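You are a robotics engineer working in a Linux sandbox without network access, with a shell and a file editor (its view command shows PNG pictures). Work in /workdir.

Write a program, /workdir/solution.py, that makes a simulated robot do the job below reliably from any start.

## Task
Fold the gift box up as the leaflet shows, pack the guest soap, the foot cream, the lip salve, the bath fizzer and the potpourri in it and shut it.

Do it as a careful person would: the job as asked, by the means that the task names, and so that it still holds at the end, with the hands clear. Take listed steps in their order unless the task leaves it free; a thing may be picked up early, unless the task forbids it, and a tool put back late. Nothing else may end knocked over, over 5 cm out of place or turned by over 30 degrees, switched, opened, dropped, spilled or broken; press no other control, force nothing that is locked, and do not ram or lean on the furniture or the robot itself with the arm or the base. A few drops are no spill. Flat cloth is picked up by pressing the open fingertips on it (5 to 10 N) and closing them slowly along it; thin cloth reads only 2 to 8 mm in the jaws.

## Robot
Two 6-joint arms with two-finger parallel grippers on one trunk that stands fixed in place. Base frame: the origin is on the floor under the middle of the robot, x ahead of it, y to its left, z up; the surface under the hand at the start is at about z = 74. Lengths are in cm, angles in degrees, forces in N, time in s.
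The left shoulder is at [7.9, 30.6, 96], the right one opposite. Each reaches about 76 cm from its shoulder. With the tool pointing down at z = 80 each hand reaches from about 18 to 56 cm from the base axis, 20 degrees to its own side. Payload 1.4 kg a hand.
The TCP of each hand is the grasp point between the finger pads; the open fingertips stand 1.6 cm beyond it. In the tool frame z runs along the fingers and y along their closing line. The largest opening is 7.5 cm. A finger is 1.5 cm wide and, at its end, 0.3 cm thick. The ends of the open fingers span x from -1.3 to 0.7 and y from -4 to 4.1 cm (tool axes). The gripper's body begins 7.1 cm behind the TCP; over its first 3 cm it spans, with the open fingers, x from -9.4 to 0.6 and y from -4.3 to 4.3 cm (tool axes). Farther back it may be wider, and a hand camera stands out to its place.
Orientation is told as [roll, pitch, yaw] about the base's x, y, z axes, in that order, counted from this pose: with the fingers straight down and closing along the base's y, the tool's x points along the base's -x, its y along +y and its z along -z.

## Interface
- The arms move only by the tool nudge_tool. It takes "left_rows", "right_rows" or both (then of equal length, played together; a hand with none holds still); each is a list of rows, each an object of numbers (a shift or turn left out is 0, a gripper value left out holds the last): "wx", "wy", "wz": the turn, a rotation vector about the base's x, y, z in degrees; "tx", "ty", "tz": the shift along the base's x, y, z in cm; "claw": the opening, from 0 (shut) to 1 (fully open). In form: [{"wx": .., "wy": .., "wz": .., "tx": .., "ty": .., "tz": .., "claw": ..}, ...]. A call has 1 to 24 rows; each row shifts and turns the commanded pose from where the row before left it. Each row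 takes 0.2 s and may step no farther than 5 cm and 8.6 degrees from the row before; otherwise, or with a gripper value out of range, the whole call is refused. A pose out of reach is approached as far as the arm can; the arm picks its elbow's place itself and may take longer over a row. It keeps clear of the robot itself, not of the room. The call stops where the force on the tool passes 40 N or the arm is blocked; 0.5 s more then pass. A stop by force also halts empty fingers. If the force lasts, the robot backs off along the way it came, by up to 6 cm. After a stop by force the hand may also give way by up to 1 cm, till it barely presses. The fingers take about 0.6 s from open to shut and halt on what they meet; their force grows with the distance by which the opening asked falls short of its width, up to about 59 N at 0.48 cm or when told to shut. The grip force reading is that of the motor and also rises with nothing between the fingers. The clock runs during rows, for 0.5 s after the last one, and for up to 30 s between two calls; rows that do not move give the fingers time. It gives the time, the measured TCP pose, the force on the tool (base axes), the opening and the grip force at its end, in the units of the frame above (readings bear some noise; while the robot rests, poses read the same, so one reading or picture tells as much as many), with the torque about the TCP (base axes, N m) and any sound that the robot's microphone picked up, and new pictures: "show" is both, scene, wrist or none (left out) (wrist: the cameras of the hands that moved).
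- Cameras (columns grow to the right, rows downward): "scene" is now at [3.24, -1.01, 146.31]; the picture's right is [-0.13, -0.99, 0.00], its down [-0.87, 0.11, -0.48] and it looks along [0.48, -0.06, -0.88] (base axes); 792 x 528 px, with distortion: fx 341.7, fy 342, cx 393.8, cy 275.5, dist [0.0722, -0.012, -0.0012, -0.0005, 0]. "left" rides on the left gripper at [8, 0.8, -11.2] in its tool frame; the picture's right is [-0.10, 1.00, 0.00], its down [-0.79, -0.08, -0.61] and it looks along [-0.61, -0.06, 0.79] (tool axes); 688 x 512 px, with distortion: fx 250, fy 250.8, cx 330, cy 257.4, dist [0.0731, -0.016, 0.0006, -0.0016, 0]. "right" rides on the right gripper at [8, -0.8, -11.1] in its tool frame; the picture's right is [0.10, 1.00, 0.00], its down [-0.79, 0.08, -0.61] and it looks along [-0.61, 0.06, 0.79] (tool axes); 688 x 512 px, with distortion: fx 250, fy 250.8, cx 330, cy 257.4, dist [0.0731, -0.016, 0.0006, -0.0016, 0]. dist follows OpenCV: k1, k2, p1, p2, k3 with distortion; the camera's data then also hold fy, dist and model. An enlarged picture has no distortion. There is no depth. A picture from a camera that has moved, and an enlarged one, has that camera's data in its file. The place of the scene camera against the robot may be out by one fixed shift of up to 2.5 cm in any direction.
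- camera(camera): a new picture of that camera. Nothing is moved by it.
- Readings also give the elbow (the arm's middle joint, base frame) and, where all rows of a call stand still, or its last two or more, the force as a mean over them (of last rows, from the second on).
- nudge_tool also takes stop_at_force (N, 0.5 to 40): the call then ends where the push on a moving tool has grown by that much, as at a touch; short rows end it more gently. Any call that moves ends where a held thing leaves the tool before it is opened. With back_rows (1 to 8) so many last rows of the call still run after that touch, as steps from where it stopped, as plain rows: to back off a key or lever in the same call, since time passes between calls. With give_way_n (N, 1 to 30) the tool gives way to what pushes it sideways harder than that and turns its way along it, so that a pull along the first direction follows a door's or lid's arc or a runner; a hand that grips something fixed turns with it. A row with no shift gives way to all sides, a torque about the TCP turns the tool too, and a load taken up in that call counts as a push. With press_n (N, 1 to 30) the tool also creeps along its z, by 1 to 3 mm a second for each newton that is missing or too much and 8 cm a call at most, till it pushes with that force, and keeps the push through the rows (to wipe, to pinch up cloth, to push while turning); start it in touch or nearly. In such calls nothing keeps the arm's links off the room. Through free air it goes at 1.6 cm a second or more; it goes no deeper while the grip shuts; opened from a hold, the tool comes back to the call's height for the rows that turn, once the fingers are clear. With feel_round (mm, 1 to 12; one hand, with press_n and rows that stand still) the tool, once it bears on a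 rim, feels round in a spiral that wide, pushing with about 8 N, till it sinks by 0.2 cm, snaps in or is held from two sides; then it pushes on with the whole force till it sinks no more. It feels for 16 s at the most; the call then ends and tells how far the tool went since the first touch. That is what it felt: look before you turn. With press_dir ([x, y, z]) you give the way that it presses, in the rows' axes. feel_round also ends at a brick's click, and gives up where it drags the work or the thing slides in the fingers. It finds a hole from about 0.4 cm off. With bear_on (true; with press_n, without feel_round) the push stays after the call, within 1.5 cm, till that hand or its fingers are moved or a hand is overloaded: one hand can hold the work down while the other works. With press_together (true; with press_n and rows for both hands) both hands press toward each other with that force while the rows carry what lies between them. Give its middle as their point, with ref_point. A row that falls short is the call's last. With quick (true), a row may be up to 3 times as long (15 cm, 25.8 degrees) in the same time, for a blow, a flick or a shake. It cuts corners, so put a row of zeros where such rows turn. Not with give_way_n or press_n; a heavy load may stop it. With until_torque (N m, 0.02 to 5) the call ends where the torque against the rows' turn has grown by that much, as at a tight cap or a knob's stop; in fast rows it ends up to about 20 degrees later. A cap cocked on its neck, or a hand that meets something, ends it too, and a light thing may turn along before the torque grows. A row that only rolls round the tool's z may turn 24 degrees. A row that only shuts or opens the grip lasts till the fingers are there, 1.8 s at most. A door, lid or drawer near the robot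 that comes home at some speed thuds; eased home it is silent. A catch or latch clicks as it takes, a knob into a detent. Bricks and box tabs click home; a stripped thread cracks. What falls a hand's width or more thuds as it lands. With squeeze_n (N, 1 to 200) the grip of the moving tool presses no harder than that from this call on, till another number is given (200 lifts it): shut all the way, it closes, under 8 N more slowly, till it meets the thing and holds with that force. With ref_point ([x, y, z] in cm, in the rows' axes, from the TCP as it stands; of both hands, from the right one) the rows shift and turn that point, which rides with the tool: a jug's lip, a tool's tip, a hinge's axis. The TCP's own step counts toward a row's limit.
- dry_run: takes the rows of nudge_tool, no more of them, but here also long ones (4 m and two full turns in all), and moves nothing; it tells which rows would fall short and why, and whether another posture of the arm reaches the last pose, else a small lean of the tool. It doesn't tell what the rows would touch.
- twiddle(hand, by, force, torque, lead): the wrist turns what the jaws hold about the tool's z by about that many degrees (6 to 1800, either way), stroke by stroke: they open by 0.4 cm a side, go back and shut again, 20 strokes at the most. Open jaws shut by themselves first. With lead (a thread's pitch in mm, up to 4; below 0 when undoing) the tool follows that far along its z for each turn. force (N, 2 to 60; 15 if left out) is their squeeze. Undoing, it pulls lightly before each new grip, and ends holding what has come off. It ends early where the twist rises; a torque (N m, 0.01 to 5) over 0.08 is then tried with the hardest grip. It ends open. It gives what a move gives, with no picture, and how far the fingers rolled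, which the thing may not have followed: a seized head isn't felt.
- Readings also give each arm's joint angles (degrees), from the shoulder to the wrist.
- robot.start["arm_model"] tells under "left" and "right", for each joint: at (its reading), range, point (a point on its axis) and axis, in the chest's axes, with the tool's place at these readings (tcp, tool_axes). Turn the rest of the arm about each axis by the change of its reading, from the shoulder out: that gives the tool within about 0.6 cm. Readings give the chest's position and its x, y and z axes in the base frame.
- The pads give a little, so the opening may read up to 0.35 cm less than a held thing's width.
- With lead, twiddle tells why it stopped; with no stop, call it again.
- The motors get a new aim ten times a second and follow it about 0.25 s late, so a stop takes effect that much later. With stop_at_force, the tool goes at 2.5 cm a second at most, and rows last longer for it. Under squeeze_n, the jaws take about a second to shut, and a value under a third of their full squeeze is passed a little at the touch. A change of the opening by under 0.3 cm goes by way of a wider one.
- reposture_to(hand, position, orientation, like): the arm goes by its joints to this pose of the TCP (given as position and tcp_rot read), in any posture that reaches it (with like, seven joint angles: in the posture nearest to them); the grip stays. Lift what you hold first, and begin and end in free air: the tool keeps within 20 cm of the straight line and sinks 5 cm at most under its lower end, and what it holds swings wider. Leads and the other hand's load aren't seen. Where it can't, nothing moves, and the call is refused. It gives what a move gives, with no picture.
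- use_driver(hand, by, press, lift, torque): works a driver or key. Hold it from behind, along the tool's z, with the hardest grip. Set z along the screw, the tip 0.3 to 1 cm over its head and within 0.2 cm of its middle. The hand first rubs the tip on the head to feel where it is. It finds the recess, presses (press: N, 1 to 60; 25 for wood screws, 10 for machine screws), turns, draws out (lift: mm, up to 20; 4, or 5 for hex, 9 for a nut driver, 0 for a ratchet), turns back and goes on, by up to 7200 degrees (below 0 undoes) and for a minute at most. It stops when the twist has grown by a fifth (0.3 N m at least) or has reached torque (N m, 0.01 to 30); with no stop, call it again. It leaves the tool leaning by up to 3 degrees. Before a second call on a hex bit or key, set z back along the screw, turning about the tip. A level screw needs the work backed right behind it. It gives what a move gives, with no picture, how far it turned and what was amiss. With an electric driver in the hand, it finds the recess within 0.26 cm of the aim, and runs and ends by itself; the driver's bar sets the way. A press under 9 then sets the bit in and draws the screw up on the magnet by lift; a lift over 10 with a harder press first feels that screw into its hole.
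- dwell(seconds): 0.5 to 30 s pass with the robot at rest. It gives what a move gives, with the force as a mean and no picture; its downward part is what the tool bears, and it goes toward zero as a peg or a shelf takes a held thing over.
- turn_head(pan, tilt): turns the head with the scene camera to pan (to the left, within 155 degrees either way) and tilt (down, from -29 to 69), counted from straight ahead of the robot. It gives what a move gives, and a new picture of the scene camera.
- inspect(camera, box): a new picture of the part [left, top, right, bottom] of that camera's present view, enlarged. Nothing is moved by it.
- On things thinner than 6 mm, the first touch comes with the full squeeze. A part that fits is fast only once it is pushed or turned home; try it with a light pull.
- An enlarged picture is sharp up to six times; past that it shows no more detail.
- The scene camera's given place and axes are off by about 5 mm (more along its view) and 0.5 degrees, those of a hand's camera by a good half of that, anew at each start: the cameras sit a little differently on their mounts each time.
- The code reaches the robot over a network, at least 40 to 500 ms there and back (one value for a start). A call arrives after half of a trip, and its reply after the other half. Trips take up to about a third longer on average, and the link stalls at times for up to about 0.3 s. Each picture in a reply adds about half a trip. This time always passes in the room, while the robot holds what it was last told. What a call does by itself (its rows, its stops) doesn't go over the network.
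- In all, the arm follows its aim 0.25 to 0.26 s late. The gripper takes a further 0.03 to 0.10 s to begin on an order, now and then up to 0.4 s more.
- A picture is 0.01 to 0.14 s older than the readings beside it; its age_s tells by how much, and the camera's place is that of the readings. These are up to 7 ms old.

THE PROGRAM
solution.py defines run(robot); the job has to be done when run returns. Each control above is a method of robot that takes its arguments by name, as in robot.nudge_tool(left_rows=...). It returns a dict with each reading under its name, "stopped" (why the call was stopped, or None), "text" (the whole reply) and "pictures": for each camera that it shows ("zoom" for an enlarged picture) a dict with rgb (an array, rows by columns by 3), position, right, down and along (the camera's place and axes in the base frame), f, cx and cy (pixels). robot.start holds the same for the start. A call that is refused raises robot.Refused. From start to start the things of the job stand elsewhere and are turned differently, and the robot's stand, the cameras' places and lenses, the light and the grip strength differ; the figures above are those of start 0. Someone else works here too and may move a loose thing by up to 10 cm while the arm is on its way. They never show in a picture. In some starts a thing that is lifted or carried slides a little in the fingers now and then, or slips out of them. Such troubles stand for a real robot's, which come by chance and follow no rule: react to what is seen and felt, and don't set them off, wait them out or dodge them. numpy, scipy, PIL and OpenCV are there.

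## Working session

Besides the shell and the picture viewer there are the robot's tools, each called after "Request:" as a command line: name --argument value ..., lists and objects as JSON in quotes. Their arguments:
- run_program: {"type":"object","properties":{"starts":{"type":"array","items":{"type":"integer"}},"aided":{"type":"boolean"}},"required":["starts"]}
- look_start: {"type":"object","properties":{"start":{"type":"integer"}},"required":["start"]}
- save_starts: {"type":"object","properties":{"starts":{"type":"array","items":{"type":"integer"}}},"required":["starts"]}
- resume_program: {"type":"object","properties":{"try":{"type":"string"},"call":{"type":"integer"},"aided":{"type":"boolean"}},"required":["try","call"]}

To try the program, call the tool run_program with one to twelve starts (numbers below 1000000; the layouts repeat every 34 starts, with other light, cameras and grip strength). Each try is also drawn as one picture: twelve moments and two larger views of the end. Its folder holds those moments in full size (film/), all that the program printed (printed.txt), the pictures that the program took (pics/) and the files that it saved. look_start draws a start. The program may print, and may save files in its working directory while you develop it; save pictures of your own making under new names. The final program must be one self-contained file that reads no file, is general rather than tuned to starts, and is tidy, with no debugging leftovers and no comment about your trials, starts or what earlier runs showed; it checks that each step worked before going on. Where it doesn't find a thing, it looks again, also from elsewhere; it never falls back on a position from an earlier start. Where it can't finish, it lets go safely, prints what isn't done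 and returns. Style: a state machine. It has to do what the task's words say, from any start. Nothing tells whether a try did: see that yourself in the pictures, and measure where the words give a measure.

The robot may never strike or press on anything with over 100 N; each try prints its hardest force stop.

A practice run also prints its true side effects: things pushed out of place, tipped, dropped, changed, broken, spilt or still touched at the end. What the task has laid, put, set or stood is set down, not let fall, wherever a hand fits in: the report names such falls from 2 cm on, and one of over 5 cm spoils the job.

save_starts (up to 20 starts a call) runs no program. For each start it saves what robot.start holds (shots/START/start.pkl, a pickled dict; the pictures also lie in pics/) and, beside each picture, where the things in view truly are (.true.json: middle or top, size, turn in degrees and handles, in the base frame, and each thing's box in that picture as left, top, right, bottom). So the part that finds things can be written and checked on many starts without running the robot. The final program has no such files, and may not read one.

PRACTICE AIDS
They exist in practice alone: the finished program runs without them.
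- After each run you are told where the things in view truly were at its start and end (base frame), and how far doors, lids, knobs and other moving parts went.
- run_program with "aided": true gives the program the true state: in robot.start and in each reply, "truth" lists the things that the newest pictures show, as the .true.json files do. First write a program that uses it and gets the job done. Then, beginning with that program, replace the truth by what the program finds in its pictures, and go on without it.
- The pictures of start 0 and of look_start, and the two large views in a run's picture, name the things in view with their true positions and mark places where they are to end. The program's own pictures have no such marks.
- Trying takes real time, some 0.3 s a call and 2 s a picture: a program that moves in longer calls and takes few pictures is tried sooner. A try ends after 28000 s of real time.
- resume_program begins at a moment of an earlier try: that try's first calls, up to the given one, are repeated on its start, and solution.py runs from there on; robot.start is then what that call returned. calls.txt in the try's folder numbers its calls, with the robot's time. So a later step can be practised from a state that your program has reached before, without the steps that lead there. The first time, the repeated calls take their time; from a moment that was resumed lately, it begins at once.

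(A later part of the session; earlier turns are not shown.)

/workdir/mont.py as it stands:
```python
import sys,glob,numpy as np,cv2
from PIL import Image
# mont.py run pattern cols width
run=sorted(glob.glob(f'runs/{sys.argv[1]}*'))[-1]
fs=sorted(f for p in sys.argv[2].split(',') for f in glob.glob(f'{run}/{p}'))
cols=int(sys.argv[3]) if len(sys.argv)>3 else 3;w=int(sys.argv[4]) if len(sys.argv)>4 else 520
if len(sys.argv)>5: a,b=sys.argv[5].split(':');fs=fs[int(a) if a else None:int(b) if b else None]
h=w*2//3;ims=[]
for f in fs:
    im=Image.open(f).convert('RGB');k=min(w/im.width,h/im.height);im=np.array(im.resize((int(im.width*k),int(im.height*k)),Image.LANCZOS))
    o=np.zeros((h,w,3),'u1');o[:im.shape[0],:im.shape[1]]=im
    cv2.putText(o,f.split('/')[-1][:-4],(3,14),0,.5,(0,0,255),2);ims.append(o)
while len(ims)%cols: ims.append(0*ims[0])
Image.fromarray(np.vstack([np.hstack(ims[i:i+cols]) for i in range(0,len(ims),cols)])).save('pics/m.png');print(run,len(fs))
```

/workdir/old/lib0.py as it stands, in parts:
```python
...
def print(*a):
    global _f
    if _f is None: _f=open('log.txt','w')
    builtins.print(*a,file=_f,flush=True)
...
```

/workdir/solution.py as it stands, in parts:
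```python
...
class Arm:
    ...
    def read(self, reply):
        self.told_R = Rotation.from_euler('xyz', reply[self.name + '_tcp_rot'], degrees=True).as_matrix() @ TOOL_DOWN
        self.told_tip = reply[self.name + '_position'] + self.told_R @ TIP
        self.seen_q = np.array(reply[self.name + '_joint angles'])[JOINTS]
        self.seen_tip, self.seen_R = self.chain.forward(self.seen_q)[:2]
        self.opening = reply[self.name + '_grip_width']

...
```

View /workdir/pics/m.png

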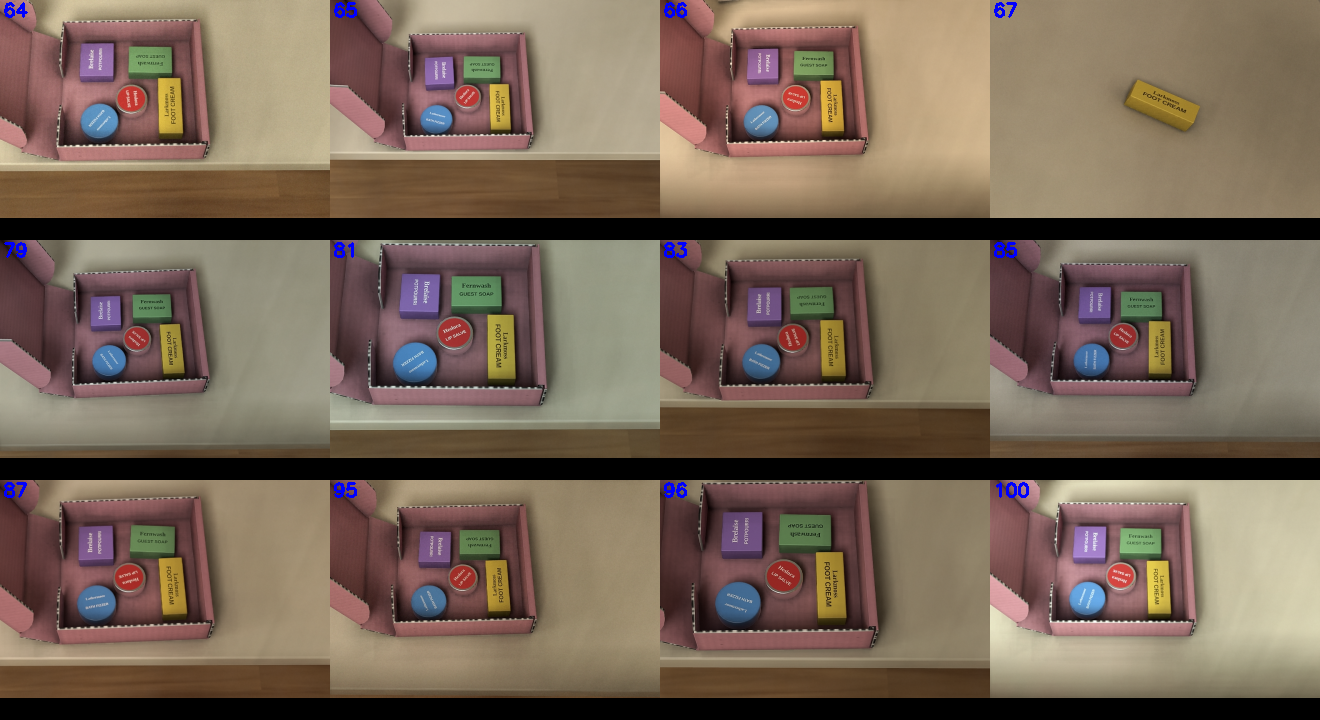

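```bash
cd /workdir && python3 mont.py 093_start67 'pics/*zoom.png,pics/*scene.png' 5 270 -10: ; cmp solution.py old/sol_1150.py && echo same; grep -nE "^(import|from) |open\(|truth|pickle|/workdir|print\(|#" solution.py; awk 'length>135' solution.py | wc -l; python3 - <<'E'
import ast,re
s=open('solution.py').read();t=ast.parse(s)
names=[n.name for n in ast.walk(t) if isinstance(n,(ast.FunctionDef,ast.ClassDef))]+[x.id for n in t.body if isinstance(n,ast.Assign) for x in ast.walk(n.targets[0]) if isinstance(x,ast.Name)]
print('unused',[n for n in names if len(re.findall(r'\b'+n+r'\b',s))<2])
E
```

```text
runs/093_start67 10
same
2:import contextlib
3:import itertools
4:import re
6:import cv2
7:import numpy as np
8:from scipy.ndimage import map_coordinates
9:from scipy.optimize import least_squares
10:from scipy.spatial.distance import cdist
11:from scipy.spatial.transform import Rotation
73:# ---------------------------------------------------------------- moving
325:# ---------------------------------------------------------------- the card
439:# ---------------------------------------------------------------- seeing
676:# ---------------------------------------------------------------- the bench
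801:# ---------------------------------------------------------------- folding
1123:# ---------------------------------------------------------------- the things to pack
1357:# ---------------------------------------------------------------- the job
1377:            print(f'{self.state}: {trouble}')
1736:        print(f'Gave up in the step "{job.state}". Not done: {job.left_to_do()}.')
1
unused ['run']
```

View /workdir/pics/m.png

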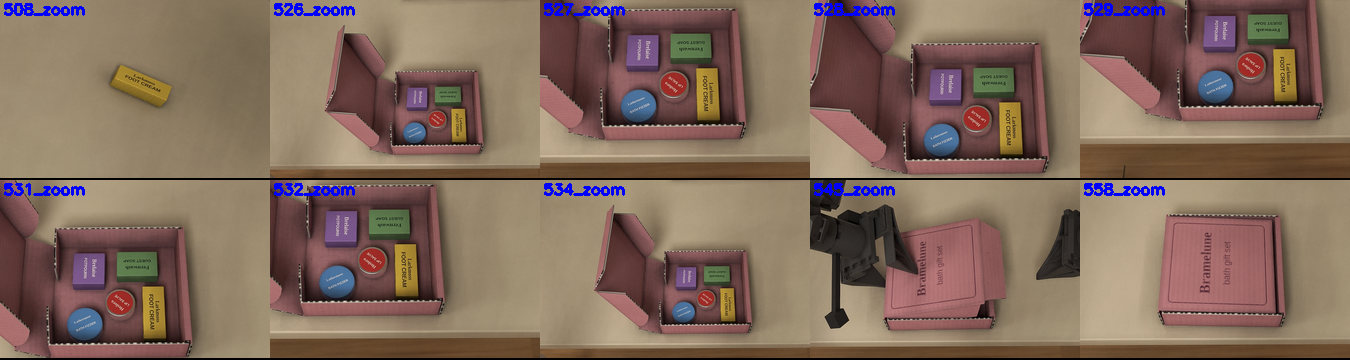

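```bash
cd /workdir && for d in runs/066_* runs/089_*; do [ -s $d/printed.txt ] && echo "$d: $(cut -c1-110 $d/printed.txt | sort | uniq -c | head -5)"; done; ls -d runs/066_* runs/089_* | wc -l; cmp solution.py runs/093_start64/solution.py && echo "final = tested"
```

```text
runs/066_start20:       1 pack: stopped in row 7 (right hand): the held thing left the tool; the commanded pose is now the measured one
runs/066_start21:       1 near_side: the card is not in the jaws
runs/066_start22:       1 hand_over: the potpourri is not in the jaws
runs/066_start27:       1 pack: the guest soap is not in the jaws
runs/066_start29:       1 Gave up in the step "hand_over". Not done: folding the box, packing the lip salve, packing the potpourri, pack
      1 clear: the bath fizzer is not in the jaws
      5 hand_over: the bath fizzer is not in the jaws
runs/089_start31:       1 pack: stopped in row 3 (right hand): the held thing left the tool; the commanded pose is now the measured one
runs/089_start32:       1 Gave up in the step "pack". Not done: packing the guest soap, packing the foot cream, shutting the lid.
      1 clear: stopped in row 2 (left hand): the held thing left the tool; the commanded pose is now the measured one
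     19 pack: an arm falls short
      2 pack: the fingers do not get down to the guest soap
runs/089_start68:       1 clear: stopped in row 10 (left hand): the held thing left the tool; the commanded pose is now the measured one
runs/089_start76:       1 pack: the fingers do not get down to the lip salve
22
final = tested
```

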